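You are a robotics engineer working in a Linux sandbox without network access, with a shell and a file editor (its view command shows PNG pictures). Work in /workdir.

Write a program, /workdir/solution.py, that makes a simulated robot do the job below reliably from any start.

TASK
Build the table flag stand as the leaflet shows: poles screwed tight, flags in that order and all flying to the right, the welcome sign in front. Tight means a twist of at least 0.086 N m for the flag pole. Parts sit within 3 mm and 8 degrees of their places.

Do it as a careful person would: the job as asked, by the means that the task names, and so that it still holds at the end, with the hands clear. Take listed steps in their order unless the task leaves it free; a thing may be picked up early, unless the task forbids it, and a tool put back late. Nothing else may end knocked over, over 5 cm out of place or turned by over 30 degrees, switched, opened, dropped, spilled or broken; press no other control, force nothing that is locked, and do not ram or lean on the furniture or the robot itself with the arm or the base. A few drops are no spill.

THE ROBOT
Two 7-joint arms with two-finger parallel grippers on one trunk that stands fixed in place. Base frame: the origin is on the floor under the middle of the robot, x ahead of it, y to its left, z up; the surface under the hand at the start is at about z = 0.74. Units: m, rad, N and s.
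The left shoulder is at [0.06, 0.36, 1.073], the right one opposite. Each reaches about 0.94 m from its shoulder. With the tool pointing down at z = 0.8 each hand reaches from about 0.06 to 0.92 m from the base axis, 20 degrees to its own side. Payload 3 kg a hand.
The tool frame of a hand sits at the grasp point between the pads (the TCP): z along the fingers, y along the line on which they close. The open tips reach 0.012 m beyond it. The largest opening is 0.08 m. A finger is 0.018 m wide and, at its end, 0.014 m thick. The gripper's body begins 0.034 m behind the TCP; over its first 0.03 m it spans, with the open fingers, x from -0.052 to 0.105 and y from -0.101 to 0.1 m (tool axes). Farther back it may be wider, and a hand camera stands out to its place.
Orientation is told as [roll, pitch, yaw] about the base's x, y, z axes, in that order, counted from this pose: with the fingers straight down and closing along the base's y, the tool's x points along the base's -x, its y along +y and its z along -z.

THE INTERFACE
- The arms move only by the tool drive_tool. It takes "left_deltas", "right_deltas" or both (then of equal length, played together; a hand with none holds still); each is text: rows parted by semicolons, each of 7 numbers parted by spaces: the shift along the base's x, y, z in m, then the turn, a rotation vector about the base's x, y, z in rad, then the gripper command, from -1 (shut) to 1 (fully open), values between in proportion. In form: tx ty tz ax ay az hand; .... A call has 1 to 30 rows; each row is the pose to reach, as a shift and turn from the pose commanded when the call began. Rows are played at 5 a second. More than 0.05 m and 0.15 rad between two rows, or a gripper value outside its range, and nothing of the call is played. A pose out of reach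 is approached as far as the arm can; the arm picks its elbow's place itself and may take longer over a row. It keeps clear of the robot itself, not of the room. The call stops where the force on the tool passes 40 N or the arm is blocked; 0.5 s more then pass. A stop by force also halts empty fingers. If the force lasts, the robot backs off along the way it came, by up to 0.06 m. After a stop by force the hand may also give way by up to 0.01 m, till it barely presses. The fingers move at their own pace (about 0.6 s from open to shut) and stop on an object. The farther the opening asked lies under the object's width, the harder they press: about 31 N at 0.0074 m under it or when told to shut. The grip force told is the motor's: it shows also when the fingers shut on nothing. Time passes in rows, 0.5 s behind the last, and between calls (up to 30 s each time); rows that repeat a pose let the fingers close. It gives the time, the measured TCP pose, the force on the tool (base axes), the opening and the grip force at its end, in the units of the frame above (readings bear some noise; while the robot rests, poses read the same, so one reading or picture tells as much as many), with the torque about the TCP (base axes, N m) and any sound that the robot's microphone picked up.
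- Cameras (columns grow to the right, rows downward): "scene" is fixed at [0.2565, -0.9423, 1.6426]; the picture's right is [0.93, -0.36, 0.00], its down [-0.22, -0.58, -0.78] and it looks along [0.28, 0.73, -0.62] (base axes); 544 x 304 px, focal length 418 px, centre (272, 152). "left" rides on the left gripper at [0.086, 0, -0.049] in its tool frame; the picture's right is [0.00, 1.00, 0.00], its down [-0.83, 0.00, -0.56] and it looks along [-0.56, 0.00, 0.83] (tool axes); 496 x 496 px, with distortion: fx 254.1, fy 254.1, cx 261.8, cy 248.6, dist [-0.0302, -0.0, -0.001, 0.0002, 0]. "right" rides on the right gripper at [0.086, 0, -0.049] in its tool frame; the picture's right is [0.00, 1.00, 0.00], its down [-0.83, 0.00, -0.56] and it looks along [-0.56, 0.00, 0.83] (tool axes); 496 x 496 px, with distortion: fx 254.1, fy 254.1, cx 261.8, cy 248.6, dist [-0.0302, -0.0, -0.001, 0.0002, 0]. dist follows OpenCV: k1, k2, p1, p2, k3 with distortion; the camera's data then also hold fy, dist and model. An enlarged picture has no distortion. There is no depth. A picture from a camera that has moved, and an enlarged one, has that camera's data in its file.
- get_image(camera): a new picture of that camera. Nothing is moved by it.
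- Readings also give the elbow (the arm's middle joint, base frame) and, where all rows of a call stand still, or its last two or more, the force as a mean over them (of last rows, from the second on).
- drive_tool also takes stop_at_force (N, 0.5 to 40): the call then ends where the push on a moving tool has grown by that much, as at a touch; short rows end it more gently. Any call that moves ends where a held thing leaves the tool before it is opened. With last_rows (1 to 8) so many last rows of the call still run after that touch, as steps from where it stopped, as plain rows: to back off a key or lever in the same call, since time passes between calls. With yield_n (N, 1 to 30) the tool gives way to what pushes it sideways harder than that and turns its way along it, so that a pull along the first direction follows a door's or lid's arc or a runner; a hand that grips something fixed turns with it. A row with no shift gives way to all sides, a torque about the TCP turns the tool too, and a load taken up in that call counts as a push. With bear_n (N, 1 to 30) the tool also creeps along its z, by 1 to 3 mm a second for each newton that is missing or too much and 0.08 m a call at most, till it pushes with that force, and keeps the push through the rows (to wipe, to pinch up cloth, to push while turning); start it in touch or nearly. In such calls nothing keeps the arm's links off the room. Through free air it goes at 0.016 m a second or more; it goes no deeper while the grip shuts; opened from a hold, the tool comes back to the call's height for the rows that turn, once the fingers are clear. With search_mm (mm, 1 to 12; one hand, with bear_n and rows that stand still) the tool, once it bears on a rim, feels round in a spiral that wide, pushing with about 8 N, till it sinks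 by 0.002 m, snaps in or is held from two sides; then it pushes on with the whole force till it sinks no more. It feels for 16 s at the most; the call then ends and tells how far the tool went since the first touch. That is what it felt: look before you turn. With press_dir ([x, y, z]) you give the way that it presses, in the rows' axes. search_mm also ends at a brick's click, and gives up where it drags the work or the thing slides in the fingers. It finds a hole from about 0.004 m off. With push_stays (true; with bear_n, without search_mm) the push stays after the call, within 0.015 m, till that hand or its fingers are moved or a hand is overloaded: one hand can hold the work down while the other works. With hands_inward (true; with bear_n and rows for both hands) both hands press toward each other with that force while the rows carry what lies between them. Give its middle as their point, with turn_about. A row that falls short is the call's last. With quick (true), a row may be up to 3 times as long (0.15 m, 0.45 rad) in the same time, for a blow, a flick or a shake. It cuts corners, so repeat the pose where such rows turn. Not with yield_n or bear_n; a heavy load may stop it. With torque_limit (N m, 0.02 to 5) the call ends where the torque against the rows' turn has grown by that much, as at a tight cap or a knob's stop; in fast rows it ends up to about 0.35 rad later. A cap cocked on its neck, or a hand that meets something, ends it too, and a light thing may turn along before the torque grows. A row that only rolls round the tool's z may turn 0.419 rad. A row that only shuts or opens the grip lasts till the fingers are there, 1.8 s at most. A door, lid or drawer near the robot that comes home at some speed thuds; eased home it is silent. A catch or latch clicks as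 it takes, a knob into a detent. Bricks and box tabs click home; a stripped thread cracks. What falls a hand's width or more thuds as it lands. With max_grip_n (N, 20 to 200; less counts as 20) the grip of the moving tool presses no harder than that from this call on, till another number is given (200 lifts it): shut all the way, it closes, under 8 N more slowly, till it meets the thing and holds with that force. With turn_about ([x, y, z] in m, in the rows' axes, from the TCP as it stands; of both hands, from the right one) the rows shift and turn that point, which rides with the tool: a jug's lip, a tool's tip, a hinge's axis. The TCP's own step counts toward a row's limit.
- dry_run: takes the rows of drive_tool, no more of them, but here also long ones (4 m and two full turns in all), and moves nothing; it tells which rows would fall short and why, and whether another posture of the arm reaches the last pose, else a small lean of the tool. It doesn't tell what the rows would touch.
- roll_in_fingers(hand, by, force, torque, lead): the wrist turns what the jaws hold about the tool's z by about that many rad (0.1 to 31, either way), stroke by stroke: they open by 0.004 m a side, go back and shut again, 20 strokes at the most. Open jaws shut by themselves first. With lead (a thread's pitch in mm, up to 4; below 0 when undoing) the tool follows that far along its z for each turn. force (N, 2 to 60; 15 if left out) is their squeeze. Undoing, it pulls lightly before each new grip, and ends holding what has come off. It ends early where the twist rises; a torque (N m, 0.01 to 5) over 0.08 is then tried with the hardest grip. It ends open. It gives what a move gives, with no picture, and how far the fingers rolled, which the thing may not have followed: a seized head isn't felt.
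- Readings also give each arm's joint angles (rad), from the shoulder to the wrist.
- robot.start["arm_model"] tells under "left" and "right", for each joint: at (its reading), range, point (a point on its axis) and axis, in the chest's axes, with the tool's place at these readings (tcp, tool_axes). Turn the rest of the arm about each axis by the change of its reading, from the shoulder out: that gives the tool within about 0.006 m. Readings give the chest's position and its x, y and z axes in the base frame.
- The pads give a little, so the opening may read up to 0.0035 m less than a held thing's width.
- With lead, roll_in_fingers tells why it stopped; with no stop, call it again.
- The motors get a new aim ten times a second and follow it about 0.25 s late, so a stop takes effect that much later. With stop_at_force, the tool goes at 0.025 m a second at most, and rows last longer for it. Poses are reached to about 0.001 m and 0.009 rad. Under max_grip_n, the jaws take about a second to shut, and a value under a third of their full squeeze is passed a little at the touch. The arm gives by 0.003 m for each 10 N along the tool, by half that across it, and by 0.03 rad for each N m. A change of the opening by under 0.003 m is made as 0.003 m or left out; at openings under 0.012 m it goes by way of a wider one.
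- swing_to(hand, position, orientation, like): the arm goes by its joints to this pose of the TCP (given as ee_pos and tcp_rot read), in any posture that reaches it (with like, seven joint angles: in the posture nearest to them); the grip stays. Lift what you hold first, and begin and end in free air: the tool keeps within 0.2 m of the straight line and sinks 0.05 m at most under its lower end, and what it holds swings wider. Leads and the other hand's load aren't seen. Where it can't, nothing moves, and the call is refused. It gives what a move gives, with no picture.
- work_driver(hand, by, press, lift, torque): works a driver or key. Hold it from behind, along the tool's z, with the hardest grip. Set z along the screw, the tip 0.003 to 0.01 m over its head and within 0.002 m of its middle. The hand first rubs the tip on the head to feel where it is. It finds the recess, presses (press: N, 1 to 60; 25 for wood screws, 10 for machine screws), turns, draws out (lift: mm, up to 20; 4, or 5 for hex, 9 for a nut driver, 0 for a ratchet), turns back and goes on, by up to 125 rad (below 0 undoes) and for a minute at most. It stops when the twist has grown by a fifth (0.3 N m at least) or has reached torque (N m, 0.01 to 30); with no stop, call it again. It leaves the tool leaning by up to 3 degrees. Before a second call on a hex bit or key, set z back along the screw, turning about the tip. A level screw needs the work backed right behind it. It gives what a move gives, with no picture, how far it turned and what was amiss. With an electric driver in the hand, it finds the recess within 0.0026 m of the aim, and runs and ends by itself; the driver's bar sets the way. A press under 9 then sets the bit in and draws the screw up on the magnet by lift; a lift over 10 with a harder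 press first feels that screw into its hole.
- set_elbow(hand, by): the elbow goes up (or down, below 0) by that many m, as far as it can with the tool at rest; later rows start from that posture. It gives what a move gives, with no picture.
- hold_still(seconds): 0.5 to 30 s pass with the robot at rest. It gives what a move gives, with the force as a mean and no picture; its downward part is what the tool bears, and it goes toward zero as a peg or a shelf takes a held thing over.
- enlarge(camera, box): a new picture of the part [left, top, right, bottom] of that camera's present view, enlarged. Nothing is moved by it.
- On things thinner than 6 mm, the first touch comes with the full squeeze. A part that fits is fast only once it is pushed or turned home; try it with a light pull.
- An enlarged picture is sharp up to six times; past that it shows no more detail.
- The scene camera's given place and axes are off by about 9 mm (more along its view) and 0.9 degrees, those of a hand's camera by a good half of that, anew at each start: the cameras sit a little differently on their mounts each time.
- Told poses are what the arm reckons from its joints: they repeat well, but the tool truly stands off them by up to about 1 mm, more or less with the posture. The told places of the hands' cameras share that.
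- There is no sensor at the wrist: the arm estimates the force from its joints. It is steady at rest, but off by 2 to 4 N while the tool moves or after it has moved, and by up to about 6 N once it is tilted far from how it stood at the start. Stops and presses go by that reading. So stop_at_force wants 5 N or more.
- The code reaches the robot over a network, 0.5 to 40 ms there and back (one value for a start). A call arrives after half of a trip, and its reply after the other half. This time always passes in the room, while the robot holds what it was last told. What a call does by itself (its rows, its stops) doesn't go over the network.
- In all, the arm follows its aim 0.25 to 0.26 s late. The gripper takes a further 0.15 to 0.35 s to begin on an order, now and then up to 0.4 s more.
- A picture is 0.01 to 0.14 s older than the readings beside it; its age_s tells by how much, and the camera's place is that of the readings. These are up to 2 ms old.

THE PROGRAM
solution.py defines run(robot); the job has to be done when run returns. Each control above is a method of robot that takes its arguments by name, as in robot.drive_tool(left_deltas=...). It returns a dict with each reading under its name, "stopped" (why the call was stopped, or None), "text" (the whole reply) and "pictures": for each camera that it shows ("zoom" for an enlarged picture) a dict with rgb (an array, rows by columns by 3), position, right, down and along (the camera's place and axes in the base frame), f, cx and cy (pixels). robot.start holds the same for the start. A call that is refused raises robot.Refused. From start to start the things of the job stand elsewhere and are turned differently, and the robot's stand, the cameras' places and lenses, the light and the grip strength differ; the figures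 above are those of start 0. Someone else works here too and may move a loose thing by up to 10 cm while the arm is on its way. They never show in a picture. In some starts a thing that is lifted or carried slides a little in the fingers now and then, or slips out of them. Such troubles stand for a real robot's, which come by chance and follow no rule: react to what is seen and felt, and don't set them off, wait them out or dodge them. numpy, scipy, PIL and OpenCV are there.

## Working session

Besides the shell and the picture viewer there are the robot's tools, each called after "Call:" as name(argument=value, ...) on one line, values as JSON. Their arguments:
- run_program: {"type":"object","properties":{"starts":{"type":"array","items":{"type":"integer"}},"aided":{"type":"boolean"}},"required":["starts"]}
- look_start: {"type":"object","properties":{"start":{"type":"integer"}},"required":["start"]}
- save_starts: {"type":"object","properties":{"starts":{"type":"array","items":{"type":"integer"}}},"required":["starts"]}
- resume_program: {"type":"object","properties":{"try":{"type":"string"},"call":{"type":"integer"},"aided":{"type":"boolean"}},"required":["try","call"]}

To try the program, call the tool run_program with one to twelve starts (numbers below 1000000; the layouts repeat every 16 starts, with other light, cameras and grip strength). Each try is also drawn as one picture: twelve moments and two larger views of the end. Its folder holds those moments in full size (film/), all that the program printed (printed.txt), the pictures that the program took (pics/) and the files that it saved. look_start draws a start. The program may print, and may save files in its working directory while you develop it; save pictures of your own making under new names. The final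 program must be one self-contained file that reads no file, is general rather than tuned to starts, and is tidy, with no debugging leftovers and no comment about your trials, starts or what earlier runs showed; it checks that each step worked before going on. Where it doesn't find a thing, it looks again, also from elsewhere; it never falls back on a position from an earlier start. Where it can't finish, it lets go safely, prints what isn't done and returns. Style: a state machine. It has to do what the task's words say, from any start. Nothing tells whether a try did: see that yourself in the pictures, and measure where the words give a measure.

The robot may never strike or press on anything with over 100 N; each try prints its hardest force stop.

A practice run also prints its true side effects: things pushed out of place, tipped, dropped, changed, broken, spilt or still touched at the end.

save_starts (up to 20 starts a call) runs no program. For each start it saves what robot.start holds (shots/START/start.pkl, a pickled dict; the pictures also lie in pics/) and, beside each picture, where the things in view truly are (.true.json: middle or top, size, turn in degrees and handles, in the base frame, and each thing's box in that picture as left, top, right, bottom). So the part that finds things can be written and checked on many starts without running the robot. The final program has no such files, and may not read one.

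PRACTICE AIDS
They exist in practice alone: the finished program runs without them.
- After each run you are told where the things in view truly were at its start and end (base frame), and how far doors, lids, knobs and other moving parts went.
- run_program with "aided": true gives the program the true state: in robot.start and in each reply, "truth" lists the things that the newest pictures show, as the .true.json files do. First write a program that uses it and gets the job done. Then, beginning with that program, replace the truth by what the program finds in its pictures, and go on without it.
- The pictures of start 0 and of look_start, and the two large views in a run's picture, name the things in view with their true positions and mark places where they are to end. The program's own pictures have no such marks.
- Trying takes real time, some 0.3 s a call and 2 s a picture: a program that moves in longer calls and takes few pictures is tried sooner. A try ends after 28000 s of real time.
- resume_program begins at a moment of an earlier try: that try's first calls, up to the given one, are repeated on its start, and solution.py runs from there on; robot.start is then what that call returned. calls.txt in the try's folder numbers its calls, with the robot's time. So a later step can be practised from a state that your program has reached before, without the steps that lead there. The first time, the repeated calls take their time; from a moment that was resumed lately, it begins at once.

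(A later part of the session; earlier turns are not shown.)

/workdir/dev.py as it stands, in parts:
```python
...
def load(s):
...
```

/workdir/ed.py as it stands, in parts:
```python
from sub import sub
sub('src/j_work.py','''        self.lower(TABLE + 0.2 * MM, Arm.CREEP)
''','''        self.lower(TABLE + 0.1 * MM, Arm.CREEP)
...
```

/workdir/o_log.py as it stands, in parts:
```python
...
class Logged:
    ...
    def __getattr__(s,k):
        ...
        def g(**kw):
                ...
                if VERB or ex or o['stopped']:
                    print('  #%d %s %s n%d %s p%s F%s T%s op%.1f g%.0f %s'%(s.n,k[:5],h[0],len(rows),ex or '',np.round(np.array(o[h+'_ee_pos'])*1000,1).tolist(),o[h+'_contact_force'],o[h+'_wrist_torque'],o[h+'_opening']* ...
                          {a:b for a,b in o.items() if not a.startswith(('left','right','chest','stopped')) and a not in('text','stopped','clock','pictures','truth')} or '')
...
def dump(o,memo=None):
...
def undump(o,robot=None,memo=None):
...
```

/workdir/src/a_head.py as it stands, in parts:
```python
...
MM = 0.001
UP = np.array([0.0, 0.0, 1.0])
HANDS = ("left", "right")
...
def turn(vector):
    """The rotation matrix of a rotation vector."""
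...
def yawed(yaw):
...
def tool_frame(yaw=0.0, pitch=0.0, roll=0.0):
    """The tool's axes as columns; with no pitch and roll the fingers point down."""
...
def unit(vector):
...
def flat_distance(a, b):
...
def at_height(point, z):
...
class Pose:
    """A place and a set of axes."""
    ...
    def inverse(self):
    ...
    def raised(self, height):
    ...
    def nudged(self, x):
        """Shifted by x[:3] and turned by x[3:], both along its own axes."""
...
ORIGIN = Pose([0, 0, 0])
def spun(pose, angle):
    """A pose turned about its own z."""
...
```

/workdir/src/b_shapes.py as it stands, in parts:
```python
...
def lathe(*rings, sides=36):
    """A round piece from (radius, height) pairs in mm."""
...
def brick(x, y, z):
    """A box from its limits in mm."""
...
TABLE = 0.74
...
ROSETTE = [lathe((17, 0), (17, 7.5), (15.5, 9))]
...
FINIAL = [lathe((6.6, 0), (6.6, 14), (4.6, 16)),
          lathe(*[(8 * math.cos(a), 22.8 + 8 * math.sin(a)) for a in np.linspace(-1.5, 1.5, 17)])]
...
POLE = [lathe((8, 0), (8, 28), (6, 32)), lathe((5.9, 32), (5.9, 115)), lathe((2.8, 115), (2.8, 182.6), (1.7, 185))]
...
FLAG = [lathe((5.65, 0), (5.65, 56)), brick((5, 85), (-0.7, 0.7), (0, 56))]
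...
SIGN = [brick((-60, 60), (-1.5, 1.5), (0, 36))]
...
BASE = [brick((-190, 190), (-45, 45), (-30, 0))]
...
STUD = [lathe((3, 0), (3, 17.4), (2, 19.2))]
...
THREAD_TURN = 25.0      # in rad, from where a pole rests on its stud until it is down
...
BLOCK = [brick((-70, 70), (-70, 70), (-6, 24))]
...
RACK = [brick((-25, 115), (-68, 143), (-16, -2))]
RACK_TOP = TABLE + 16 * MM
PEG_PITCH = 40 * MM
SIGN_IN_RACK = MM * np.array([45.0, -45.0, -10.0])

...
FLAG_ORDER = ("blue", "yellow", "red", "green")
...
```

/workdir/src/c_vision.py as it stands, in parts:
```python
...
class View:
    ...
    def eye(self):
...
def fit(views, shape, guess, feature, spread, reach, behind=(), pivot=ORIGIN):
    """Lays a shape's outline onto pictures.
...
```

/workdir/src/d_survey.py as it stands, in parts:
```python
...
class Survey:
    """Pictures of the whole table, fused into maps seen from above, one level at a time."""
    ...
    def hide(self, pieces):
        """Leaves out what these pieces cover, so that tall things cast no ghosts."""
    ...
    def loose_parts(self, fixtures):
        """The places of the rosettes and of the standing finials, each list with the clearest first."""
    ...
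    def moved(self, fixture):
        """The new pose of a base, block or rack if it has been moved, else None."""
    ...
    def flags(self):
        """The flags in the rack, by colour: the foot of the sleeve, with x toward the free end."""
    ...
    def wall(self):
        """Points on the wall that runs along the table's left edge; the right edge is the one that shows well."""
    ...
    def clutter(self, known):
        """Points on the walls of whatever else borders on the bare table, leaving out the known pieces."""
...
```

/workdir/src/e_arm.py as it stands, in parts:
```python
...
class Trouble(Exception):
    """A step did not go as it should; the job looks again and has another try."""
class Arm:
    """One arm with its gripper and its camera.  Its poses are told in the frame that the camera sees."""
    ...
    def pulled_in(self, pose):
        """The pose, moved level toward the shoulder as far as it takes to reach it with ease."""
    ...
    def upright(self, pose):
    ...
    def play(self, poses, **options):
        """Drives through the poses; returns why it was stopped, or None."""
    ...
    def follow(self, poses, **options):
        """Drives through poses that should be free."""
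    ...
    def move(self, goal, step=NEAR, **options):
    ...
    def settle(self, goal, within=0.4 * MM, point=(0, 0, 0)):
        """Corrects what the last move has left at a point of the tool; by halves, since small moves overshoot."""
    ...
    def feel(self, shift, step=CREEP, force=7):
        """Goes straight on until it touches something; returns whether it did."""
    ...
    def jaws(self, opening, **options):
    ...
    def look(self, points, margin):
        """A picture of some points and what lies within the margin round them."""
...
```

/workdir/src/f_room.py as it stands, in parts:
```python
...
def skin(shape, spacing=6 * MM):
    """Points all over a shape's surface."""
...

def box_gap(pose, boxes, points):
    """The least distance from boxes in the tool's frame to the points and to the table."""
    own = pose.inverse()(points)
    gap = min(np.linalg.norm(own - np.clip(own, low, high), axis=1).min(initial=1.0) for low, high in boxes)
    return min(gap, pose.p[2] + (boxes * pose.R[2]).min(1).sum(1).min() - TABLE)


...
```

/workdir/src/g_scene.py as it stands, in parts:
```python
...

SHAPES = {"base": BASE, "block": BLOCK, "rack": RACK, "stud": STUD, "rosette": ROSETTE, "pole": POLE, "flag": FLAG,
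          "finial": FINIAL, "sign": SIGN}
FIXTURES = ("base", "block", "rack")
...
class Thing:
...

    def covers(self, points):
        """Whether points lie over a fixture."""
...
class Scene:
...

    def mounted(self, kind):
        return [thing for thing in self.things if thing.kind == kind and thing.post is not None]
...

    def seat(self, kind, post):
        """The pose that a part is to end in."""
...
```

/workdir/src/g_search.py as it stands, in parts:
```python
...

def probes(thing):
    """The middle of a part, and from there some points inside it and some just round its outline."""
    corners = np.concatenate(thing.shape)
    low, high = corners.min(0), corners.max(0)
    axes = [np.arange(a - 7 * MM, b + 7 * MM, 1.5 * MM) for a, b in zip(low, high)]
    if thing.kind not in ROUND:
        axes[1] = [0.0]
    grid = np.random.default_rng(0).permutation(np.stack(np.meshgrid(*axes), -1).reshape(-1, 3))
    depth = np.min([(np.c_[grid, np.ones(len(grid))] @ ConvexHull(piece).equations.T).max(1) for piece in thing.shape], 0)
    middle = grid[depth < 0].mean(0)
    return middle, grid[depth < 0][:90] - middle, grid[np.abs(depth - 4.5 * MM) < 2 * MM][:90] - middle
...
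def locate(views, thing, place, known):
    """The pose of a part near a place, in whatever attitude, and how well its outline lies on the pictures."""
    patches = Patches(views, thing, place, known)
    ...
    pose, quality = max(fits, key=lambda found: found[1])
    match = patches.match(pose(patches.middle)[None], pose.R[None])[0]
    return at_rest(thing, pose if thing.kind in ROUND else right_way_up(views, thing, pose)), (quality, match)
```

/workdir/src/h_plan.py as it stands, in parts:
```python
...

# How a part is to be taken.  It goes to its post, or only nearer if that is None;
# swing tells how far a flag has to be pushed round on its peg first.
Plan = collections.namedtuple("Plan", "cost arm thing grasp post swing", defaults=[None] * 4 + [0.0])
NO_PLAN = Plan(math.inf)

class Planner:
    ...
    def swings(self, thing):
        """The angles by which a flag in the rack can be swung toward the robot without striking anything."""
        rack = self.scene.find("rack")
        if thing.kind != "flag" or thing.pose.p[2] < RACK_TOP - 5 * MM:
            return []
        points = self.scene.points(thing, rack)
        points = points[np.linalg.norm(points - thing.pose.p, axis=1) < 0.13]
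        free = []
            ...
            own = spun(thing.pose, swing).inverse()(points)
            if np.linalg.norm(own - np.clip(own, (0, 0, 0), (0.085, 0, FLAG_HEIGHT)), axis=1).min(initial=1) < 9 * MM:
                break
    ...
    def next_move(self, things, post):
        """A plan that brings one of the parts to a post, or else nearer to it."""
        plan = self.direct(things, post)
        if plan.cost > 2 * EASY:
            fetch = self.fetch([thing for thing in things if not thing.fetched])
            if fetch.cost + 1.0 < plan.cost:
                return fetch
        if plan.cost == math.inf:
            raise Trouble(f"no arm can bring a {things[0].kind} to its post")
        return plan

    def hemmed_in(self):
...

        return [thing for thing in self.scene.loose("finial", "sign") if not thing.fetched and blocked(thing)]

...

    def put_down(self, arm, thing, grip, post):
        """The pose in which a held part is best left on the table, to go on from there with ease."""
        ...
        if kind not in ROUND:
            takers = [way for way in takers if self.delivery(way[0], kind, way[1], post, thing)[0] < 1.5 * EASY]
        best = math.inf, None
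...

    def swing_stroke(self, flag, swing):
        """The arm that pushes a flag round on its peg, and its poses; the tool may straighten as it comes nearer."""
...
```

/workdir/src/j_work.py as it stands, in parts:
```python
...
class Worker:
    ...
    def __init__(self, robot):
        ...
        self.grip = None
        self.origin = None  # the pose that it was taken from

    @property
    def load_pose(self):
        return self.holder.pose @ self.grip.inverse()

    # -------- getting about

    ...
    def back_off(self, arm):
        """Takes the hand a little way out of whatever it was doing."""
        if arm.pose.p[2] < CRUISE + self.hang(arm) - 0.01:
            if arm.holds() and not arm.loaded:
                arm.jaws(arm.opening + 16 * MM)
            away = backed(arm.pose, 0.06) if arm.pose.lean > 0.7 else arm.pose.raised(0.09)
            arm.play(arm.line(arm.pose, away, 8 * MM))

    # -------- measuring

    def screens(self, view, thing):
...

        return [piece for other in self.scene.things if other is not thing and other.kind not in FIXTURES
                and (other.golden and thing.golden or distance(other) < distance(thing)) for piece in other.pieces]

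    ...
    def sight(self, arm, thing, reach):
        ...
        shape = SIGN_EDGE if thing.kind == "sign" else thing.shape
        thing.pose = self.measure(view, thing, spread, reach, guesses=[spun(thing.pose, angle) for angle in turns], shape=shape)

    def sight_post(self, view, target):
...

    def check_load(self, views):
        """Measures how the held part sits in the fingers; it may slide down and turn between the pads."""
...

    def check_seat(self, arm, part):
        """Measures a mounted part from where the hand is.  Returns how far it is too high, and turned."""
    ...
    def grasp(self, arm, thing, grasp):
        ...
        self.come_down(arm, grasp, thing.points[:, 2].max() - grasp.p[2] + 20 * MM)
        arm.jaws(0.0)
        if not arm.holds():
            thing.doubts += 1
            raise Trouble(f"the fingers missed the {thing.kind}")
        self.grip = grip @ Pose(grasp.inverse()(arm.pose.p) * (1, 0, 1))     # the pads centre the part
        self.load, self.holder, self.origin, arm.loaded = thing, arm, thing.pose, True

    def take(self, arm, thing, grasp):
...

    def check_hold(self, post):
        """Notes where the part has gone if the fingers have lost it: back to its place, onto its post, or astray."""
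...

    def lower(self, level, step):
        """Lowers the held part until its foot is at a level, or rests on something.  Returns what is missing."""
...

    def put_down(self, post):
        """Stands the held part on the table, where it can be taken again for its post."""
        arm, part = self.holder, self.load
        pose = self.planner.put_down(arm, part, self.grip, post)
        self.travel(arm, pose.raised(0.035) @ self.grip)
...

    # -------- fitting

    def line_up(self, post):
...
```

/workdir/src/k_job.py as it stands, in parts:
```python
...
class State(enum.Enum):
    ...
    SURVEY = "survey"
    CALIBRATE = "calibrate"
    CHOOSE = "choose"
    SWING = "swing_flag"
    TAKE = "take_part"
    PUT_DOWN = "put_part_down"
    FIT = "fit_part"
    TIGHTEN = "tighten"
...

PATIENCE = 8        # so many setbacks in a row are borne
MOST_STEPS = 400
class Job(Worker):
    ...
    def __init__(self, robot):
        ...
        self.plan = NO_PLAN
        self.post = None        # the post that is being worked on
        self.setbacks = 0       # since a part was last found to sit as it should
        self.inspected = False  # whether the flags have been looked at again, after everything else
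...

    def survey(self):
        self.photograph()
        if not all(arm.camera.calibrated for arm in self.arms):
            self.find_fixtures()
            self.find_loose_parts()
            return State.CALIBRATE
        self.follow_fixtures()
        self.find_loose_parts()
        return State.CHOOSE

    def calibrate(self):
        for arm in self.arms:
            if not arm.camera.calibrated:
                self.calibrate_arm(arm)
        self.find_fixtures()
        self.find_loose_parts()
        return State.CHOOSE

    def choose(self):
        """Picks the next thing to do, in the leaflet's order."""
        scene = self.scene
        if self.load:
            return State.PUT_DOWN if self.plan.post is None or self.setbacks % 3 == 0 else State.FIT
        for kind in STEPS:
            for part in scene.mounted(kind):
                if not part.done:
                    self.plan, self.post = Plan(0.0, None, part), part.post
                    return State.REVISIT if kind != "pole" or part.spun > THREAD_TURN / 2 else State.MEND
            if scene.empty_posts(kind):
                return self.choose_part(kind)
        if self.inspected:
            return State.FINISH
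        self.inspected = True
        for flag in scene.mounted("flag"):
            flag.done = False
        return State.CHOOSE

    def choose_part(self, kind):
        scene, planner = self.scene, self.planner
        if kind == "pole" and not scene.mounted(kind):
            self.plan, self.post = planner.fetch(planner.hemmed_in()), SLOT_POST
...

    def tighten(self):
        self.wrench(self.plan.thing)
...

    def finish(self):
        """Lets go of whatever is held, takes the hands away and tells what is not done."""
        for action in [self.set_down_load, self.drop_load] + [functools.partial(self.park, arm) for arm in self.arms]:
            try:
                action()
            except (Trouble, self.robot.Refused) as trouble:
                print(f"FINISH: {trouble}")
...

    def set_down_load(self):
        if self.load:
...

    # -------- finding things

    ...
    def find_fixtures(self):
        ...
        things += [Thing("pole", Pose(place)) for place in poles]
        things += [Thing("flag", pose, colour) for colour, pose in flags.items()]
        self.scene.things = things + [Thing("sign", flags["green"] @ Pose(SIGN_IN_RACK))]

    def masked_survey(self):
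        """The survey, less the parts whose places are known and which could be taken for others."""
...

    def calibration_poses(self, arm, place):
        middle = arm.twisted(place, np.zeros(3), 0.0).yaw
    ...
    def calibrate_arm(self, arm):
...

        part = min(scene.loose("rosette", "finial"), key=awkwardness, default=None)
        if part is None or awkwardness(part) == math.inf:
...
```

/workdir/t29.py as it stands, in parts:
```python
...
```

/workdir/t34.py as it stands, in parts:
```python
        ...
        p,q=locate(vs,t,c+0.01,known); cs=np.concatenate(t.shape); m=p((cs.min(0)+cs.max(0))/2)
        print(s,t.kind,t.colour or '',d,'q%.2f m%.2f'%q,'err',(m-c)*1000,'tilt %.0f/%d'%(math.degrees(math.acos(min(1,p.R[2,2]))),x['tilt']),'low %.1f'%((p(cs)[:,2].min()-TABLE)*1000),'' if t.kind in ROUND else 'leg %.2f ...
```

```bash
cd /workdir; python - <<'E'
from sub import sub
g='src/g_search.py'
sub(g,'''    """The pose of a part near a place, in whatever attitude, and how well its outline lies on the pictures."""''','''    """The pose of a part near a place, in whatever attitude; None if the pictures don't show it."""''')
sub(g,'''    match = patches.match(pose(patches.middle)[None], pose.R[None])[0]
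    return at_rest(thing, pose if thing.kind in ROUND else right_way_up(views, thing, pose)), (quality, match)
''','''    if quality < 0.65 or patches.match(pose(patches.middle)[None], pose.R[None])[0] < 0.39:
        return None
    return at_rest(thing, pose if thing.kind in ROUND else right_way_up(views, thing, pose))
''')
sub(g,'def probes(thing):\n','@functools.cache\ndef probes(kind):\n')
sub(g,'''    corners = np.concatenate(thing.shape)
    low, high = corners.min(0), corners.max(0)
    axes = [np.arange(a - 7 * MM, b + 7 * MM, 1.5 * MM) for a, b in zip(low, high)]
    if thing.kind not in ROUND:''','''    corners = np.concatenate(SHAPES[kind])
    axes = [np.arange(low - 7 * MM, high + 7 * MM, 1.5 * MM) for low, high in zip(corners.min(0), corners.max(0))]
    if kind not in ROUND:''')
sub(g,'for piece in thing.shape], 0)\n    middle','for piece in SHAPES[kind]], 0)\n    middle')
sub(g,'probes(thing)','probes(thing.kind)')

b='src/b_shapes.py'
sub(b,'PEG_PITCH = 40 * MM\n','PEG = [lathe((2.6, 0), (2.6, 25))]\n')
s='src/g_scene.py'
sub(s,'''SHAPES = {"base": BASE, "block": BLOCK, "rack": RACK, "stud": STUD, "rosette": ROSETTE, "pole": POLE, "flag": FLAG,
          "finial": FINIAL, "sign": SIGN}''','''SHAPES = {"base": BASE, "block": BLOCK, "rack": RACK, "stud": STUD, "peg": PEG,
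          "rosette": ROSETTE, "pole": POLE, "flag": FLAG, "finial": FINIAL, "sign": SIGN}''')
sub(s,'''    def covers(self, points):''','''    @property
    def standing(self):
        return self.pose.R[2, 2] > 0.99

    def covers(self, points):''')
sub(s,'''    def seat(self, kind, post):''','''    def posts_for(self, part):
        """The empty posts that a part may go to, from the right."""
        return [post for post in self.empty_posts(part.kind)[::-1] if part.kind != "flag" or FLAG_ORDER[post] == part.colour]

    def post_under(self, part):
        """The empty post that a part stands on or over, if any."""
        return next((post for post in self.posts_for(part) if part.kind == self.step and part.pose.R[2, 2] > 0.9
                     and flat_distance(part.pose.p, self.seat(part.kind, post).p) < 4 * MM), None)

    def peg_under(self, part):
        return next((peg for peg in self.loose("peg") if part.standing and flat_distance(part.pose.p, peg.pose.p) < 6 * MM), None)

    @property
    def step(self):
        """The kind of part whose turn it is; None when all are done."""
        return next((kind for kind in STEPS if self.empty_posts(kind) or not all(part.done for part in self.mounted(kind))), None)

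    def seat(self, kind, post):''')

f='src/f_room.py'
sub(f,'''def box_gap(pose, boxes, points):
    """The least distance from boxes in the tool's frame to the points and to the table."""
    own = pose.inverse()(points)
    gap = min(np.linalg.norm(own - np.clip(own, low, high), axis=1).min(initial=1.0) for low, high in boxes)
    return min(gap, pose.p[2] + (boxes * pose.R[2]).min(1).sum(1).min() - TABLE)
''','''def hand_boxes(opening):
    return np.concatenate([finger_boxes(opening), BODY_BOXES])


def box_pieces(boxes):
    return [brick(*box.T / MM) for box in boxes]


def box_gap(pose, boxes, points=np.zeros((0, 3)), floor=TABLE):
    """The least distance from boxes in the tool's frame to the points and to the floor."""
    own = pose.inverse()(points)
    gap = min(np.linalg.norm(own - np.clip(own, low, high), axis=1).min(initial=1.0) for low, high in boxes)
    return min(gap, pose.p[2] + (boxes * pose.R[2]).min(1).sum(1).min() - floor)
''')

h='src/h_plan.py'
sub(h,'''# How a part is to be taken.  It goes to its post, or only nearer if that is None;
# swing tells how far a flag has to be pushed round on its peg first.
Plan = collections.namedtuple("Plan", "cost arm thing grasp post swing", defaults=[None] * 4 + [0.0])
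''','''# A part that has fallen over is pinched wherever there is room.  Mostly the other hand then has to take it over.
PINCH_ROOM = 10 * MM        # by how much the fingers open wider than the part
HEAVINESS = {"pole": 25.0, "sign": 10.0}    # the effort for each metre that a part's middle lies beside its grip
FINE_SKINS = {kind: skin(SHAPES[kind], 2.5 * MM) for kind in STEPS}


def pinches(thing):
    """Where a part can be pinched: a point, the line on which the fingers close, and its width there (mm)."""
    _, through, along = np.eye(3)
    if thing.kind == "flag":
        return ([((0, 0, z), through, 11.3) for z in (9, 28, 47)] + [((x, 0, 28), along, 56) for x in (0, 5)]
                + [((x, 0, z), through, 1.4) for x, z in ((30, 8), (55, 8), (77, 8), (77, 28), (77, 48), (55, 48), (30, 48))])
    if thing.kind == "sign":
        return [((x, 0, z), line, width) for x in (-48, -25, 0, 25, 48)
                for z, line, width in ((7, through, 3), (18, along, 36), (29, through, 3))]
    rings = {"rosette": [(5, 34)], "finial": [(2, 13.2), (22.8, 16)],
             "pole": [(15, 16), (45, 11.8), (60, 11.8), (75, 11.8), (90, 11.8), (105, 11.8), (169, 5.6)]}
    level = math.atan2(thing.pose.R[2, 1], thing.pose.R[2, 0])
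    return [((0, 0, z), yawed(level + angle) @ through, width)
            for z, width in rings[thing.kind] for angle in (0, 0.3, -0.3, 0.8, -0.8, 1.57)]


def pinching_grips(thing, points):
    """Grips on a part as it lies, as deep as the points round it allow, each with the part's width and the depth it lacks."""
    down, points = -thing.pose.R[2], points[np.linalg.norm(points - thing.points.mean(0), axis=1) < 0.17]
    for (point, line, width), angle in itertools.product(pinches(thing), np.radians([0, 12, -12, 25, -25, 38, -38, 50, -50])):
        along = turn(angle * line) @ unit(down - (down @ line) * line + 1e-9)
        if along @ down < 0.55:
            continue
        for lack in MM * np.array([0, 3, 6, 8] + [10.5] * (thing.kind == "sign")):
            grip = backed(Pose(MM * np.array(point), np.c_[np.cross(line, along), line, along]), lack)
            if box_gap(thing.pose @ backed(grip, 1.5 * MM), finger_boxes(width * MM + PINCH_ROOM), points) > 0.5 * MM:
                if box_gap(grip, finger_boxes((width + 1.6) * MM), FINE_SKINS[thing.kind], -1) > 0:
                    yield from ((spun(grip, yaw), width * MM, lack) for yaw in (0, math.pi))
                break


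def lever(kind, pose, grip):
    """The effort of holding a part in a pose against its weight."""
    return HEAVINESS.get(kind, 3.0) * flat_distance(pose(probes(kind)[0]), pose(grip.p))


def stands(grip):
    """Whether a part can be stood on the table in this grip."""
    return grip.R[2, 2] < -0.67 and box_gap(grip, hand_boxes(0.03), floor=0.0) > 0.8 * MM


def plumb(grip):
    """Whether a part can be fitted in this grip."""
    return grip.R[2, 2] < -0.99 and np.linalg.norm(grip.p[:2]) < 5 * MM


def taking_grips(kind, grip, width):
    """The grips in which a second hand can take over a part that is held in another, after their effort."""
    hand, rated = grip(skin(box_pieces(hand_boxes(width + PINCH_ROOM)) + box_pieces(finger_boxes(width)))), []
    for take, rise in itertools.product(fitting_grips(kind) + fetching_grips(kind), (0, 6 * MM * (kind == "finial"))):
        for pose in holds(kind, ORIGIN, backed(take, rise)):
            if -0.87 < pose.R[:, 2] @ grip.R[:, 2] < 0.65:
                gap = min(box_gap(backed(pose, back), hand_boxes(WIDE[kind]), hand, -1) for back in (0, 0.02, 0.05))
                if gap > 4 * MM:
                    rated.append((2 * math.exp(-gap / 0.008) + 0.7 * (not plumb(take)) + pose.lean / 2 + 10 * abs(take.p[0]), pose))
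    return sorted(rated, key=lambda item: item[0])


def meetings(giver, grip, take):
    """Poses of a part between the arms in which the two hands that hold it lean toward each other."""
    axis = np.cross(grip.R[:, 2], take.R[:, 2])
    axis, angle = unit(axis), math.acos(grip.R[:, 2] @ take.R[:, 2])
    for z, x, y, share, heading in itertools.product((0.89, 0.98), (0.45, 0.52, 0.4, 0.6), (0, 0.12, -0.12),
                                                     (0.5, 0.75), (1.57, 1.1, 2.0)):
        down, ahead = turn(share * angle * axis) @ grip.R[:, 2], yawed(-giver.side * heading)[:, 0]
        axes = np.c_[np.cross(ahead, -UP), ahead, -UP] @ np.array([axis, np.cross(down, axis), down])
        yield Pose([x, y, z], axes) @ Pose(-(grip.p + take.p) / 2)


# How a part is to be taken.  It goes to its post, or only nearer if that is None;
# swing tells how far a flag has to be pushed round on its peg first, and width how wide a fallen part is at the grasp.
Plan = collections.namedtuple("Plan", "cost arm thing grasp post swing width", defaults=[None] * 4 + [0.0] * 2)
''')
sub(h,'''        rack = self.scene.find("rack")
        if thing.kind != "flag" or thing.pose.p[2] < RACK_TOP - 5 * MM:
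            return []
        points = self.scene.points(thing, rack)
''','''        rack, peg = self.scene.find("rack"), self.scene.peg_under(thing)
        if thing.kind != "flag" or peg is None:
            return []
        points = self.scene.points(thing, rack, peg)
''')
sub(h,'.min(initial=1) < 9 * MM:','.min(initial=1) < 7 * MM:')
sub(h,'''        """A plan that brings one of the parts to a post, or else nearer to it."""
        plan = self.direct(things, post)
        if plan.cost > 2 * EASY:
            fetch = self.fetch([thing for thing in things if not thing.fetched])
            if fetch.cost + 1.0 < plan.cost:
                return fetch
        if plan.cost == math.inf:
            raise Trouble(f"no arm can bring a {things[0].kind} to its post")
        return plan
''','''        """A plan that brings one of some standing parts to a post, or else nearer to it."""
        plan = self.direct(things, post) if things else NO_PLAN
        if plan.cost > 2 * EASY:
            fetch = self.fetch([thing for thing in things if not thing.fetched])
            if fetch.cost + 1.0 < plan.cost:
                return fetch
        return plan

    def post_for(self, arm, thing, grip):
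        """A post that a held part can go to now, or None."""
        posts = self.scene.posts_for(thing) if thing.kind == self.scene.step and plumb(grip) else []
        return next((post for post in posts if self.delivery(arm, thing.kind, grip, post, thing)[0] < 2 * EASY), None)

    def rescue(self, thing):
        """The best plan to pick up a part that has fallen over."""
        others, plans = self.scene.points(thing), []
        points = np.r_[others, thing.points]
        for (grip, width, lack), arm in itertools.product(pinching_grips(thing, others), self.arms):
            grasp, weight = thing.pose @ grip, lever(thing.kind, thing.pose, grip)
            poses = [backed(grasp, back) for back in (1.5 * MM, 0.015, 0.035)] + column(arm, backed(grasp, 0.06), 0.0)[2:]
            cost = effort(arm, poses, width + PINCH_ROOM, points) if weight < 1.5 else math.inf
            if cost < math.inf:
                cost = max(cost, effort(arm, column(arm, poses[0])[1:], width, others))
                plans.append(Plan(cost + weight + 40 * lack + (not stands(grip)), arm, thing, grasp, None, 0.0, width))
        for plan in sorted((plan for plan in plans if plan.cost < math.inf), key=lambda it: it.cost)[:40]:
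            grip = thing.pose.inverse() @ plan.grasp
            if stands(grip) or taking_grips(thing.kind, grip, plan.width):
                return plan
        return NO_PLAN

    def hand_over(self, giver, taker, thing, grip):
        """The pose in which a held part is offered to the other hand, and that hand's grip."""
        points, width, kind = self.scene.points(thing), giver.opening, thing.kind
        hand, room = skin(box_pieces(hand_boxes(width)), 10 * MM), KDTree(points)
        best = math.inf, None, None
        for rating, take in taking_grips(kind, grip, width)[:6]:
            for rank, pose in enumerate(meetings(giver, grip, take)):
                offer, grasp, own = pose @ grip, pose @ take, pose(SKINS[kind])
                cost = rating + 0.01 * rank + lever(kind, pose, take) / 2
                if cost + 1.2 > best[0] or own[:, 2].min() < TABLE + 0.03 or room.query(own)[0].min() < 0.03:
                    continue
                cost += effort(giver, column(giver, offer) + [backed(offer, 0.08), backed(offer, 0.15)], width, points)
                if cost < best[0]:
                    cost += effort(taker, [grasp @ Pose([0, y, -0.06]) for y in (-0.025, 0.025)]
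                                   + column(taker, backed(grasp, 0.15)), WIDE[kind], np.r_[points, offer(hand)])
                    best = cheapest([best, (cost + effort(taker, [grasp], WIDE[kind], points) / 4, pose, take)])
        if best[0] == math.inf:
            raise Trouble(f"the {kind} can't be handed over")
        return best[1:]
''')
sub(h,'''        return [thing for thing in self.scene.loose("finial", "sign") if not thing.fetched and blocked(thing)]''','''        return [thing for thing in self.scene.at_hand("finial", "sign") if not thing.fetched and blocked(thing)]''')
sub(s,'''    def mounted(self, kind):''','''    def at_hand(self, *kinds):
        """The loose parts that are known to stand upright."""
        return [part for part in self.loose(*kinds) if part.standing and not part.doubts]

    def fallen(self):
        return [part for part in self.loose(*STEPS) if not part.standing and not part.doubts]

    def mounted(self, kind):''')
sub(h,'''    def put_down(self, arm, thing, grip, post):''','''    def put_down(self, arm, thing, grip):''')
sub(h,'''            takers = [way for way in takers if self.delivery(way[0], kind, way[1], post, thing)[0] < 1.5 * EASY]''','''            post = self.scene.posts_for(thing)[0]
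            takers = [way for way in takers if self.delivery(way[0], kind, way[1], post, thing)[0] < 1.5 * EASY]''')
sub(h,'''    def swing_stroke(self''','''    def lay_down(self, arm, thing, grip):
        """A pose of the upright tool just over the table, where there is room for the held part to fall over."""
        points = self.scene.points(thing)
        for spot in self.free_spots(thing):
            poses = [Pose(spot + 0.02 * UP, tool_frame(yaw)) for yaw in YAWS]
            poses = [pose for pose in poses if (own := (pose @ grip.inverse())(SKINS[thing.kind]))[:, 0].min() > 0.34
                     and KDTree(points[:, :2]).query(own[:, :2])[0].min() > 0.025]
            cost, pose = easiest(arm, poses, arm.opening + 2 * PINCH_ROOM, points)
            if cost < 1.5 * EASY:
                return pose
        raise Trouble(f"there is no room to lay a {thing.kind} down")

    def swing_stroke(self''')

j='src/j_work.py'
sub(j,'''        self.origin = None  # the pose that it was taken from
''','''        self.fumbles = 0    # the setbacks since it was taken
''')
sub(j,'''        if arm.pose.p[2] < CRUISE + self.hang(arm) - 0.01:
            if arm.holds() and not arm.loaded:
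                arm.jaws(arm.opening + 16 * MM)
            away = backed(arm.pose, 0.06) if arm.pose.lean > 0.7 else arm.pose.raised(0.09)
            arm.play(arm.line(arm.pose, away, 8 * MM))
''','''        if arm.holds() and not arm.loaded:
            arm.jaws(min(arm.opening + 16 * MM, Arm.OPEN))
        if arm.pose.p[2] < CRUISE + 0.11:
            away = arm.pose.raised(0.09) if arm.loaded and arm.pose.lean < 0.7 else backed(arm.pose, 0.09)
            arm.play(arm.line(arm.pose, away, 8 * MM))
''')
sub(j,'''        thing.pose = self.measure(view, thing, spread, reach, guesses=[spun(thing.pose, angle) for angle in turns], shape=shape)
''','''        peg = self.scene.peg_under(thing) if thing.kind == "flag" else None
        thing.pose = self.measure(view, thing, spread, reach, guesses=[spun(thing.pose, angle) for angle in turns], shape=shape)
        if peg:
            peg.pose = Pose(thing.pose.p)
''')
sub(j,'''if other is not thing and other.kind not in FIXTURES
''','''if other is not thing and other.kind not in FIXTURES + ("peg",)
''')
s_=open(j).read(); a=s_.index('    def check_load('); b=s_.index('    def check_seat(')
s_=s_[:a]+'''    def fit_load(self, views, axis, turns, play, shape, screens):
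        """Measures how the held part sits in the fingers; it may have slid along an axis, and turned between the pads."""
        tool, part = self.holder.pose, self.load
        across = unit(np.cross(tool.R[:, 1], axis))
        frame = Pose(tool.p, np.c_[across, np.cross(axis, across), axis])
        own, fits = frame.inverse() @ self.load_pose, []
        for slide, (pitch, yaw) in itertools.product((0, 6 * MM, 12 * MM), turns):
            guess = frame.nudged([0, 0, -slide, 0, pitch, yaw]) @ own
            left_out = [guess(piece) for piece in part.shape[len(shape):]]
            pose, quality = fit(views, shape, guess, part.feature, play, 6 * MM, screens + left_out, own.inverse())
            fits.append((quality - 0.1 * bool(fits), pose))
            if fits[-1][0] > 0.85:
                break
        quality, pose = max(fits, key=lambda found: found[0])
        if quality < 0.5:
            raise Trouble(f"the {part.kind} has shifted in the fingers")
        part.pose, self.grip = pose, pose.inverse() @ tool

    def check_load(self, views):
        """Measures the held part in pictures of its own hand."""
        part, turns = self.load, [(0, 0)]
        part.pose = self.load_pose
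        if part.kind == "flag":
            droop = np.sign(-self.grip.R[1, 1] * (self.grip.p[0] - 0.045))
            turns = list(itertools.product((0, 0.15 * droop, 0.3 * droop), (0, -0.06, 0.06)))
        shape = part.shape[:1] if part.kind == "finial" else part.shape     # the ball mirrors the hand, and has no clear outline
        self.fit_load(views, part.pose.R[:, 2], turns, PLAY[part.kind], shape, self.screens(views[0], part))

'''+s_[b:]
a=s_.index('    def check_hold('); b=s_.index('    def lower(')
s_=s_[:a]+'''    def lose_load(self):
        """Notes that the held part has gone down from where it was: onto its post, or astray."""
        part = self.load
        self.unload(self.load_pose)
        part.post, part.fetched = self.scene.post_under(part), False
        if part.post is None:
            part.pose, part.doubts = part.pose.raised(TABLE - part.points[:, 2].min()), 1
        else:
            part.pose = self.scene.seat(part.kind, part.post)

    def check_hold(self):
        arm = self.holder
        arm.loaded = False
        arm.jaws(0.0)
        arm.loaded = arm.holds()
        if not arm.loaded:
            self.lose_load()

'''+s_[b:]
open(j,'w').write(s_)
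sub(j,'''        arm.jaws(0.0)
        if not arm.holds():
            thing.doubts += 1
            raise Trouble(f"the fingers missed the {thing.kind}")
        self.grip = grip @ Pose(grasp.inverse()(arm.pose.p) * (1, 0, 1))     # the pads centre the part
        self.load, self.holder, self.origin, arm.loaded = thing, arm, thing.pose, True
''','''        self.shut_on(arm, thing, grip, grasp)

    def shut_on(self, arm, thing, grip, grasp):
        """Shuts the fingers, which have been brought to a grasp, and makes the part their load."""
        arm.jaws(0.0)
        if not arm.holds():
            thing.doubts += thing is not self.load
            raise Trouble(f"the fingers missed the {thing.kind}")
        if self.holder:
            self.holder.loaded = False
        self.grip = grip @ Pose(grasp.inverse()(arm.pose.p) * (1, 0, 1))     # the pads centre the part
        self.load, self.holder, self.fumbles, arm.loaded = thing, arm, 0, True
''')
sub(j,'''    def put_down(self, post):
        """Stands the held part on the table, where it can be taken again for its post."""
        arm, part = self.holder, self.load
        pose = self.planner.put_down(arm, part, self.grip, post)''','''    def put_down(self):
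        """Stands the held part on the table, where it can be taken again for its post."""
        arm, part = self.holder, self.load
        pose = self.planner.put_down(arm, part, self.grip)''')
sub(j,'''    # -------- fitting
''','''    # -------- rescuing

    def reach_in(self, arm, grasp, beyond=0.0):
        """Comes to a grasp along the fingers; a touch may end the way a little early."""
        ready = backed(grasp, 25 * MM)
        arm.move(ready, 10 * MM)
        arm.settle(ready, 0.6 * MM)
        for force, back, step in ((9, 6 * MM, Arm.GENTLE), (7, -beyond, Arm.CREEP), (10, 3 * MM, Arm.CREEP)):
            if grasp.inverse()(arm.pose.p)[2] < -back - 0.5 * MM:
                arm.feel(backed(grasp, back).p - arm.pose.p, step, force)
        if grasp.inverse()(arm.pose.p)[2] < -4.5 * MM:
            raise Trouble("the fingers met something on their way in")

    def pick_up(self, arm, thing, grasp, width):
        """Looks at a fallen part from close by, pinches it and lifts it."""
        grip, level = thing.pose.inverse() @ grasp, thing.pose.inverse() @ Pose(grasp.p)
        arm.asked = width + PINCH_ROOM
        self.travel(arm, arm.pulled_in(backed(grasp, 0.06)))
        thing.pose = self.measure(arm.look(thing.points, 10 * MM), thing, (4, 4, 0.3, 5, 5, 40), 6 * MM, pivot=level)
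        grasp = thing.pose @ grip
        self.reach_in(arm, grasp, 1.5 * MM)
        self.shut_on(arm, thing, grip, grasp)
        if abs(arm.opening + MM - width) > 3.5 * MM:
            self.lose_load()
            raise Trouble(f"the fingers have a wrong hold of the {thing.kind}")
        arm.move(arm.pose.raised(0.05), 6 * MM)

    def hand_over(self):
        """Lets the other hand take the held part from above, so that it can be stood up."""
        giver, part = self.holder, self.load
        taker = next(arm for arm in self.arms if arm is not giver)
        pose, take = self.planner.hand_over(giver, taker, part, self.grip)
        self.travel(giver, pose @ self.grip)
        taker.asked, grasp = WIDE[part.kind], self.load_pose @ take
        self.aim = taker, grasp @ Pose([0, -0.025, -0.06])
        taker.follow(self.swing_over(taker, backed(grasp, 0.15)))
        if part.kind != "sign":     # it can't slide far in a pinch by its edges, and shows badly against the white hand
            views = []
            for side in (-0.025, 0.025):
                taker.move(grasp @ Pose([0, side, -0.06]))
                views.append(taker.look(self.load_pose(SKINS[part.kind]), 15 * MM))
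            tips = [giver.pose(piece) for piece in box_pieces(finger_boxes(giver.opening)[::2])]
            turns = [(pitch, 0) for pitch in (0, 0.15, -0.15, 0.3, -0.3)]
            self.fit_load(views, -giver.pose.R[:, 2], turns, (3, 2, 3, 20, 80, 20), part.shape, tips)
            grasp = self.load_pose @ take
        taker.move(backed(grasp, 0.06))
        self.reach_in(taker, grasp)
        self.shut_on(taker, part, take, grasp)
        giver.jaws(giver.opening + PINCH_ROOM)
        giver.move(backed(giver.pose, 0.04), 5 * MM, stop_at_force=12)
        giver.move(backed(giver.pose, 0.11))

    def lay_down(self):
        """Lays the held part on the table, however it sits in the fingers."""
        arm = self.holder
        self.travel(arm, self.planner.lay_down(arm, self.load, self.grip).raised(self.hang(arm)))
        self.let_down()

    def let_down(self):
        """Lowers the held part onto whatever is under it, and leaves it there."""
        arm = self.holder
        arm.feel((TABLE - arm.pose.p[2]) * UP, Arm.GENTLE, 9)
        self.lose_load()
        self.back_off(arm)

    # -------- fitting
''')

k='src/k_job.py'
sub(k,'''    CALIBRATE = "calibrate"
''','''    LAY_OUT = "lay_out"
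    CALIBRATE = "calibrate"
    SEARCH = "search"
''')
sub(k,'''    PUT_DOWN = "put_part_down"
''','''    PICK_UP = "pick_part_up"
    HAND_OVER = "hand_part_over"
    PUT_DOWN = "put_part_down"
    LAY_DOWN = "lay_part_down"
''')
sub(k,'PATIENCE = 8        #','PATIENCE = 12       #')
sub(k,'''        self.post = None        # the post that is being worked on
''','''        self.laid_out = False   # whether the scene has been laid out with calibrated cameras
''')
s_=open(k).read(); a=s_.index('    def survey(self)'); b=s_.index('    def tighten(')
s_=s_[:a]+'''    def survey(self):
        self.photograph()
        if not self.laid_out:
            return State.LAY_OUT
        for fixture in self.scene.loose(*FIXTURES):
            if pose := self.masked_survey().moved(fixture):
                self.scene.move_fixture(fixture, pose)
        return State.CHOOSE if self.load else State.SEARCH

    def lay_out(self):
        self.find_fixtures()
        self.find_small_parts()
        self.find_clutter()
        self.laid_out = all(arm.camera.calibrated for arm in self.arms)
        return State.CHOOSE if self.laid_out else State.CALIBRATE

    def calibrate(self):
        for arm in self.arms:
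            if not arm.camera.calibrated:
                self.calibrate_arm(arm)
        return State.LAY_OUT

    def search(self):
        for part in self.scene.loose(*STEPS):
            if part.doubts:
                self.search_for(part)
        self.find_clutter()
        return State.CHOOSE

    def choose(self):
        """Picks the next thing to do, in the leaflet's order."""
        scene = self.scene
        if self.load:
            return self.choose_for_load()
        if scene.step is None:
            if self.inspected:
                return State.FINISH
            self.inspected = True
            for flag in scene.mounted("flag"):
                flag.done = False
        for part in scene.mounted(scene.step):
            if not part.done:
                self.plan = Plan(0.0, None, part)
                return State.REVISIT if part.kind != "pole" or part.spun > THREAD_TURN / 2 else State.MEND
        rescue = cheapest(map(self.planner.rescue, scene.fallen()), NO_PLAN)
        self.plan = rescue if rescue.cost < 3 * EASY else self.choose_part(scene.step, rescue)
        if self.plan.cost == math.inf:
            raise Trouble(f"no {scene.step} can be brought to its post")
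        return State.PICK_UP if self.plan.width else State.SWING if self.plan.swing else State.TAKE

    def choose_part(self, kind, last_resort):
        scene, planner = self.scene, self.planner
        if kind == "pole" and not scene.mounted(kind) and (plan := planner.fetch(planner.hemmed_in())).cost < math.inf:
            return plan
        for post in scene.empty_posts(kind)[::-1]:
            plan = planner.next_move([part for part in scene.at_hand(kind) if post in scene.posts_for(part)], post)
            if plan.cost < math.inf:
                return plan
        return last_resort

    def choose_for_load(self):
        if self.fumbles > 3:
            return State.LAY_DOWN
        if not stands(self.grip):
            return State.HAND_OVER
        return State.PUT_DOWN if self.plan.post is None or self.fumbles > 1 else State.FIT

    def swing_flag(self):
        self.swing(self.plan.thing, self.plan.swing)
        return State.CHOOSE

    def take_part(self):
        self.take(self.plan.arm, self.plan.thing, self.plan.grasp)
        return State.PUT_DOWN if self.plan.post is None else State.FIT

    def pick_part_up(self):
        self.pick_up(self.plan.arm, self.plan.thing, self.plan.grasp, self.plan.width)
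        return State.CHOOSE

    def hand_part_over(self):
        self.hand_over()
        self.plan = Plan(0.0, self.holder, self.load, None, self.planner.post_for(self.holder, self.load, self.grip))
        return State.CHOOSE

    def put_part_down(self):
        self.put_down()
        return State.CHOOSE

    def lay_part_down(self):
        self.lay_down()
        return State.SURVEY

    def fit_part(self):
        post = self.plan.post
        if self.load.kind == "sign":
            self.slot_in(post)
        else:
            self.drive_home(self.thread_on(post), post)
        return State.CHECK

'''+s_[b:]
a=s_.index('        if self.load:\n            self.check_hold'); b=s_.index('    def finish(')
s_=s_[:a]+'''        if self.load:
            self.fumbles += 1
            self.check_hold()
        for arm in sorted(self.arms, key=lambda it: it.loaded):
            self.back_off(arm)
        for part in self.scene.fallen():
            part.doubts += part is not self.load
        for part in self.scene.things:
            if part.kind in STEPS and not part.done and part.doubts > 1:
                part.post = None
        misplaced = any(thing.doubts and thing.post is not None for thing in self.scene.things)
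        return State.CHOOSE if self.load and not misplaced else State.SURVEY

'''+s_[b:]
a=s_.index('    def set_down_load('); b=s_.index('    # -------- finding things')
s_=s_[:a]+s_[b:]
a=s_.index('    def masked_survey('); b=s_.index('    def calibration_poses(')
s_=s_[:a]+'''    def known_pieces(self):
        """The pieces of the parts whose places are known."""
        return [piece for part in self.scene.things for piece in part.pieces
                if part.kind in STEPS + ("stud",) and part is not self.load and (part.done or not part.doubts)]

    def masked_survey(self):
        """The survey, less the known parts, which could be taken for others."""
        survey = Survey(self.views)
        survey.hide(self.known_pieces())
        return survey

    def find_small_parts(self):
        """Adds the rosettes and the finials to the scene; those that don't show are left to a later search."""
        scene = self.scene
        for kind, places in zip(("rosette", "finial"), self.masked_survey().loose_parts(scene.loose(*FIXTURES))):
            scene.things += [Thing(kind, Pose(place)) for place in places]
            for _ in POSTS[len(places):]:
                scene.things.append(Thing(kind, Pose(at_height(scene.find("base").pose.p, TABLE))))
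                scene.things[-1].doubts = 1

    def find_clutter(self):
        survey = self.masked_survey()
        self.scene.wall = survey.wall()
        self.scene.clutter = survey.clutter([piece for thing in self.scene.things for piece in thing.pieces])

    def search_for(self, part):
        """Looks closely at the places where the survey shows a lost part's colour."""
        for place in sightings(self.masked_survey(), part, self.scene.clutter):
            pose = locate(self.photograph_place(place, SEARCH_RADIUS[part.kind]), part, place, self.known_pieces())
            if pose:
                part.pose, part.doubts = pose, 0
                part.post = self.scene.post_under(part)
                return

'''+s_[b:]
open(k,'w').write(s_)
sub(k,'''        for action in [self.set_down_load, self.drop_load] + [functools.partial(self.park, arm) for arm in self.arms]:
            try:
                action()
''','''        for action in [self.lay_down, self.let_down] + [functools.partial(self.park, arm) for arm in self.arms]:
            try:
                if self.load or action not in (self.lay_down, self.let_down):
                    action()
''')
sub(k,'''        things += [Thing("flag", pose, colour) for colour, pose in flags.items()]
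''','''        things += [Thing("flag", pose, colour) for colour, pose in flags.items()]
        things += [Thing("peg", Pose(pose.p)) for pose in flags.values()]
''')
sub(k,'scene.loose("rosette", "finial"), key','scene.at_hand("rosette", "finial"), key')
E
grep -n "PEG_PITCH\|self.post\b\|origin" src/*.py; python build.py
cat > t37.py <<'E'
from t29 import *
class R: start={}; Refused=KeyError
import os
if not os.path.exists('v/fallen.pkl'):
    out=[]
    for s in SS:
        first,views,sc,close,T=drops(s)
        known=[p for o in sc.things if o.kind not in FIXTURES and not o.doubts for p in o.pieces]
        sc.things+=[Thing('peg',sc.find('rack').pose@Pose([0,0.04*i,0])) for i in range(4)]
        for k,x,vs in close:
            t=sc.things[k]; t.pose=locate(vs,t,np.array(x['centre']),known); t.doubts=0
        out.append((s,sc))
    pickle.dump(dump(out),open('v/fallen.pkl','wb'))
arms=[Arm(R,h) for h in HANDS]
for s,sc in undump(pickle.load(open('v/fallen.pkl','rb'))):
    P=Planner(sc,arms)
    for t in sc.fallen():
        if sys.argv[1:] and t.kind not in sys.argv: continue
        t0=time.time(); p=P.rescue(t); t1=time.time()
        print(s,t.kind,t.colour or '',t.points.mean(0),'lean %.0f'%math.degrees(t.pose.lean),'cost %.1f %.1fs'%(p.cost,t1-t0),end=' ')
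        if p.cost==math.inf: print(); continue
        g=t.pose.inverse()@p.grasp; print(p.arm.name,g.p*1000,g.R[:,2],'w%.0f'%(p.width*1000),'tilt %.0f'%math.degrees(p.grasp.lean),end=' ')
        if stands(g): print('stands'); continue
        p.arm.reply={p.arm.name+'_opening':p.width}; tk=[a for a in arms if a is not p.arm][0]
        try:
            pose,take=P.hand_over(p.arm,tk,t,g); print('| take',take.p*1000,'lean %.0f'%math.degrees(take.lean),'at',(pose@take).p,'tilts %.0f %.0f'%(math.degrees((pose@g).lean),math.degrees((pose@take).lean)),'%.1fs'%(time.time()-t1))
        except Trouble as e: print(e)
E
python t37.py
```

```text
src/c_vision.py:52:        ray, origin = self.ray(pixel), self.eye.p
src/c_vision.py:53:        return origin + ray * (z - origin[2]) / ray[2]
src/g_scene.py:27:        self.post = post        # once it is mounted: the number of its stud from the left, or SLOT_POST
2466 lines
0 flag yellow [ 0.84 -0.13  0.76] lean 89 cost inf 0.0s 
0 sign  [ 0.69 -0.1   0.75] lean 57 cost inf 0.1s 
1 pole  [0.86 0.5  0.81] lean 57 cost 3.9 3.3s left [-0.  0. 90.] [ 0.47  0.83 -0.31] w12 tilt 44 | take [  0.   0. 169.] lean 0 at [ 0.45 -0.02  0.92] tilts 36 36 3.4s
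1 sign  [ 0.69 -0.16  0.76] lean 88 cost 4.4 0.6s right [-52.43   9.52  18.  ] [ 0.42 -0.91  0.  ] w36 tilt 25 | take [ 0.  0. 39.] lean 0 at [0.44 0.15 0.89] tilts 68 23 13.8s
4 pole  [0.55 0.4  0.75] lean 89 cost 3.8 2.1s left [-1.67 -2.49 14.94] [0.56 0.83 0.02] w16 tilt 0 | take [  0.   0. 169.] lean 0 at [ 0.45 -0.03  1.05] tilts 68 23 9.9s
5 flag yellow [0.76 0.01 0.79] lean 43 cost inf 0.2s 
6 pole  [0.67 0.6  0.77] lean 77 cost 2.7 4.8s left [ 0.  0. 75.] [-0.06 -0.98 -0.21] w12 tilt 25 | take [  0.   0. 169.] lean 0 at [ 0.44 -0.01  0.93] tilts 59 20 3.7s
6 finial  [ 0.53 -0.05  0.75] lean 86 cost 2.4 5.7s left [1.73 5.73 2.44] [-0.29 -0.95 -0.07] w13 tilt 0 | take [ 0.   0.  28.8] lean 0 at [ 0.45 -0.01  0.9 ] tilts 43 43 7.0s
7 finial  [ 0.59 -0.16  0.75] lean 86 cost 2.3 2.4s left [-1.23  5.85  2.46] [ 0.21 -0.98 -0.08] w13 tilt 0 | take [ 0.   0.  28.8] lean 0 at [ 0.45 -0.01  0.9 ] tilts 64 21 6.9s
8 pole  [0.68 0.47 0.77] lean 77 cost 2.3 4.0s left [ 0.  0. 60.] [ 0.03  0.98 -0.2 ] w12 tilt 25 | take [  0.   0. 169.] lean 0 at [ 0.45 -0.02  0.94] tilts 59 20 5.0s
12 pole  [0.72 0.54 0.77] lean 77 cost 3.0 3.4s left [-0.  0. 75.] [ 0.35  0.92 -0.19] w12 tilt 30 | take [  0.   0. 169.] lean 0 at [ 0.51 -0.01  0.93] tilts 59 20 4.2s
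12 sign  [ 0.67 -0.1   0.76] lean 88 cost 5.1 0.8s right [-52.5    9.49  18.  ] [ 0.43 -0.9   0.  ] w36 tilt 25 | take [ 0.  0. 39.] lean 0 at [0.44 0.15 0.89] tilts 45 45 15.6s
14 pole  [0.76 0.48 0.77] lean 76 cost 2.7 2.6s left [ 0.  0. 60.] [-0.65 -0.76  0.04] w12 tilt 20 | take [  0.   0. 169.] lean 0 at [0.45 0.08 0.93] tilts 46 46 7.9s
14 flag red [ 0.67 -0.14  0.79] lean 46 cost inf 0.1s 
```

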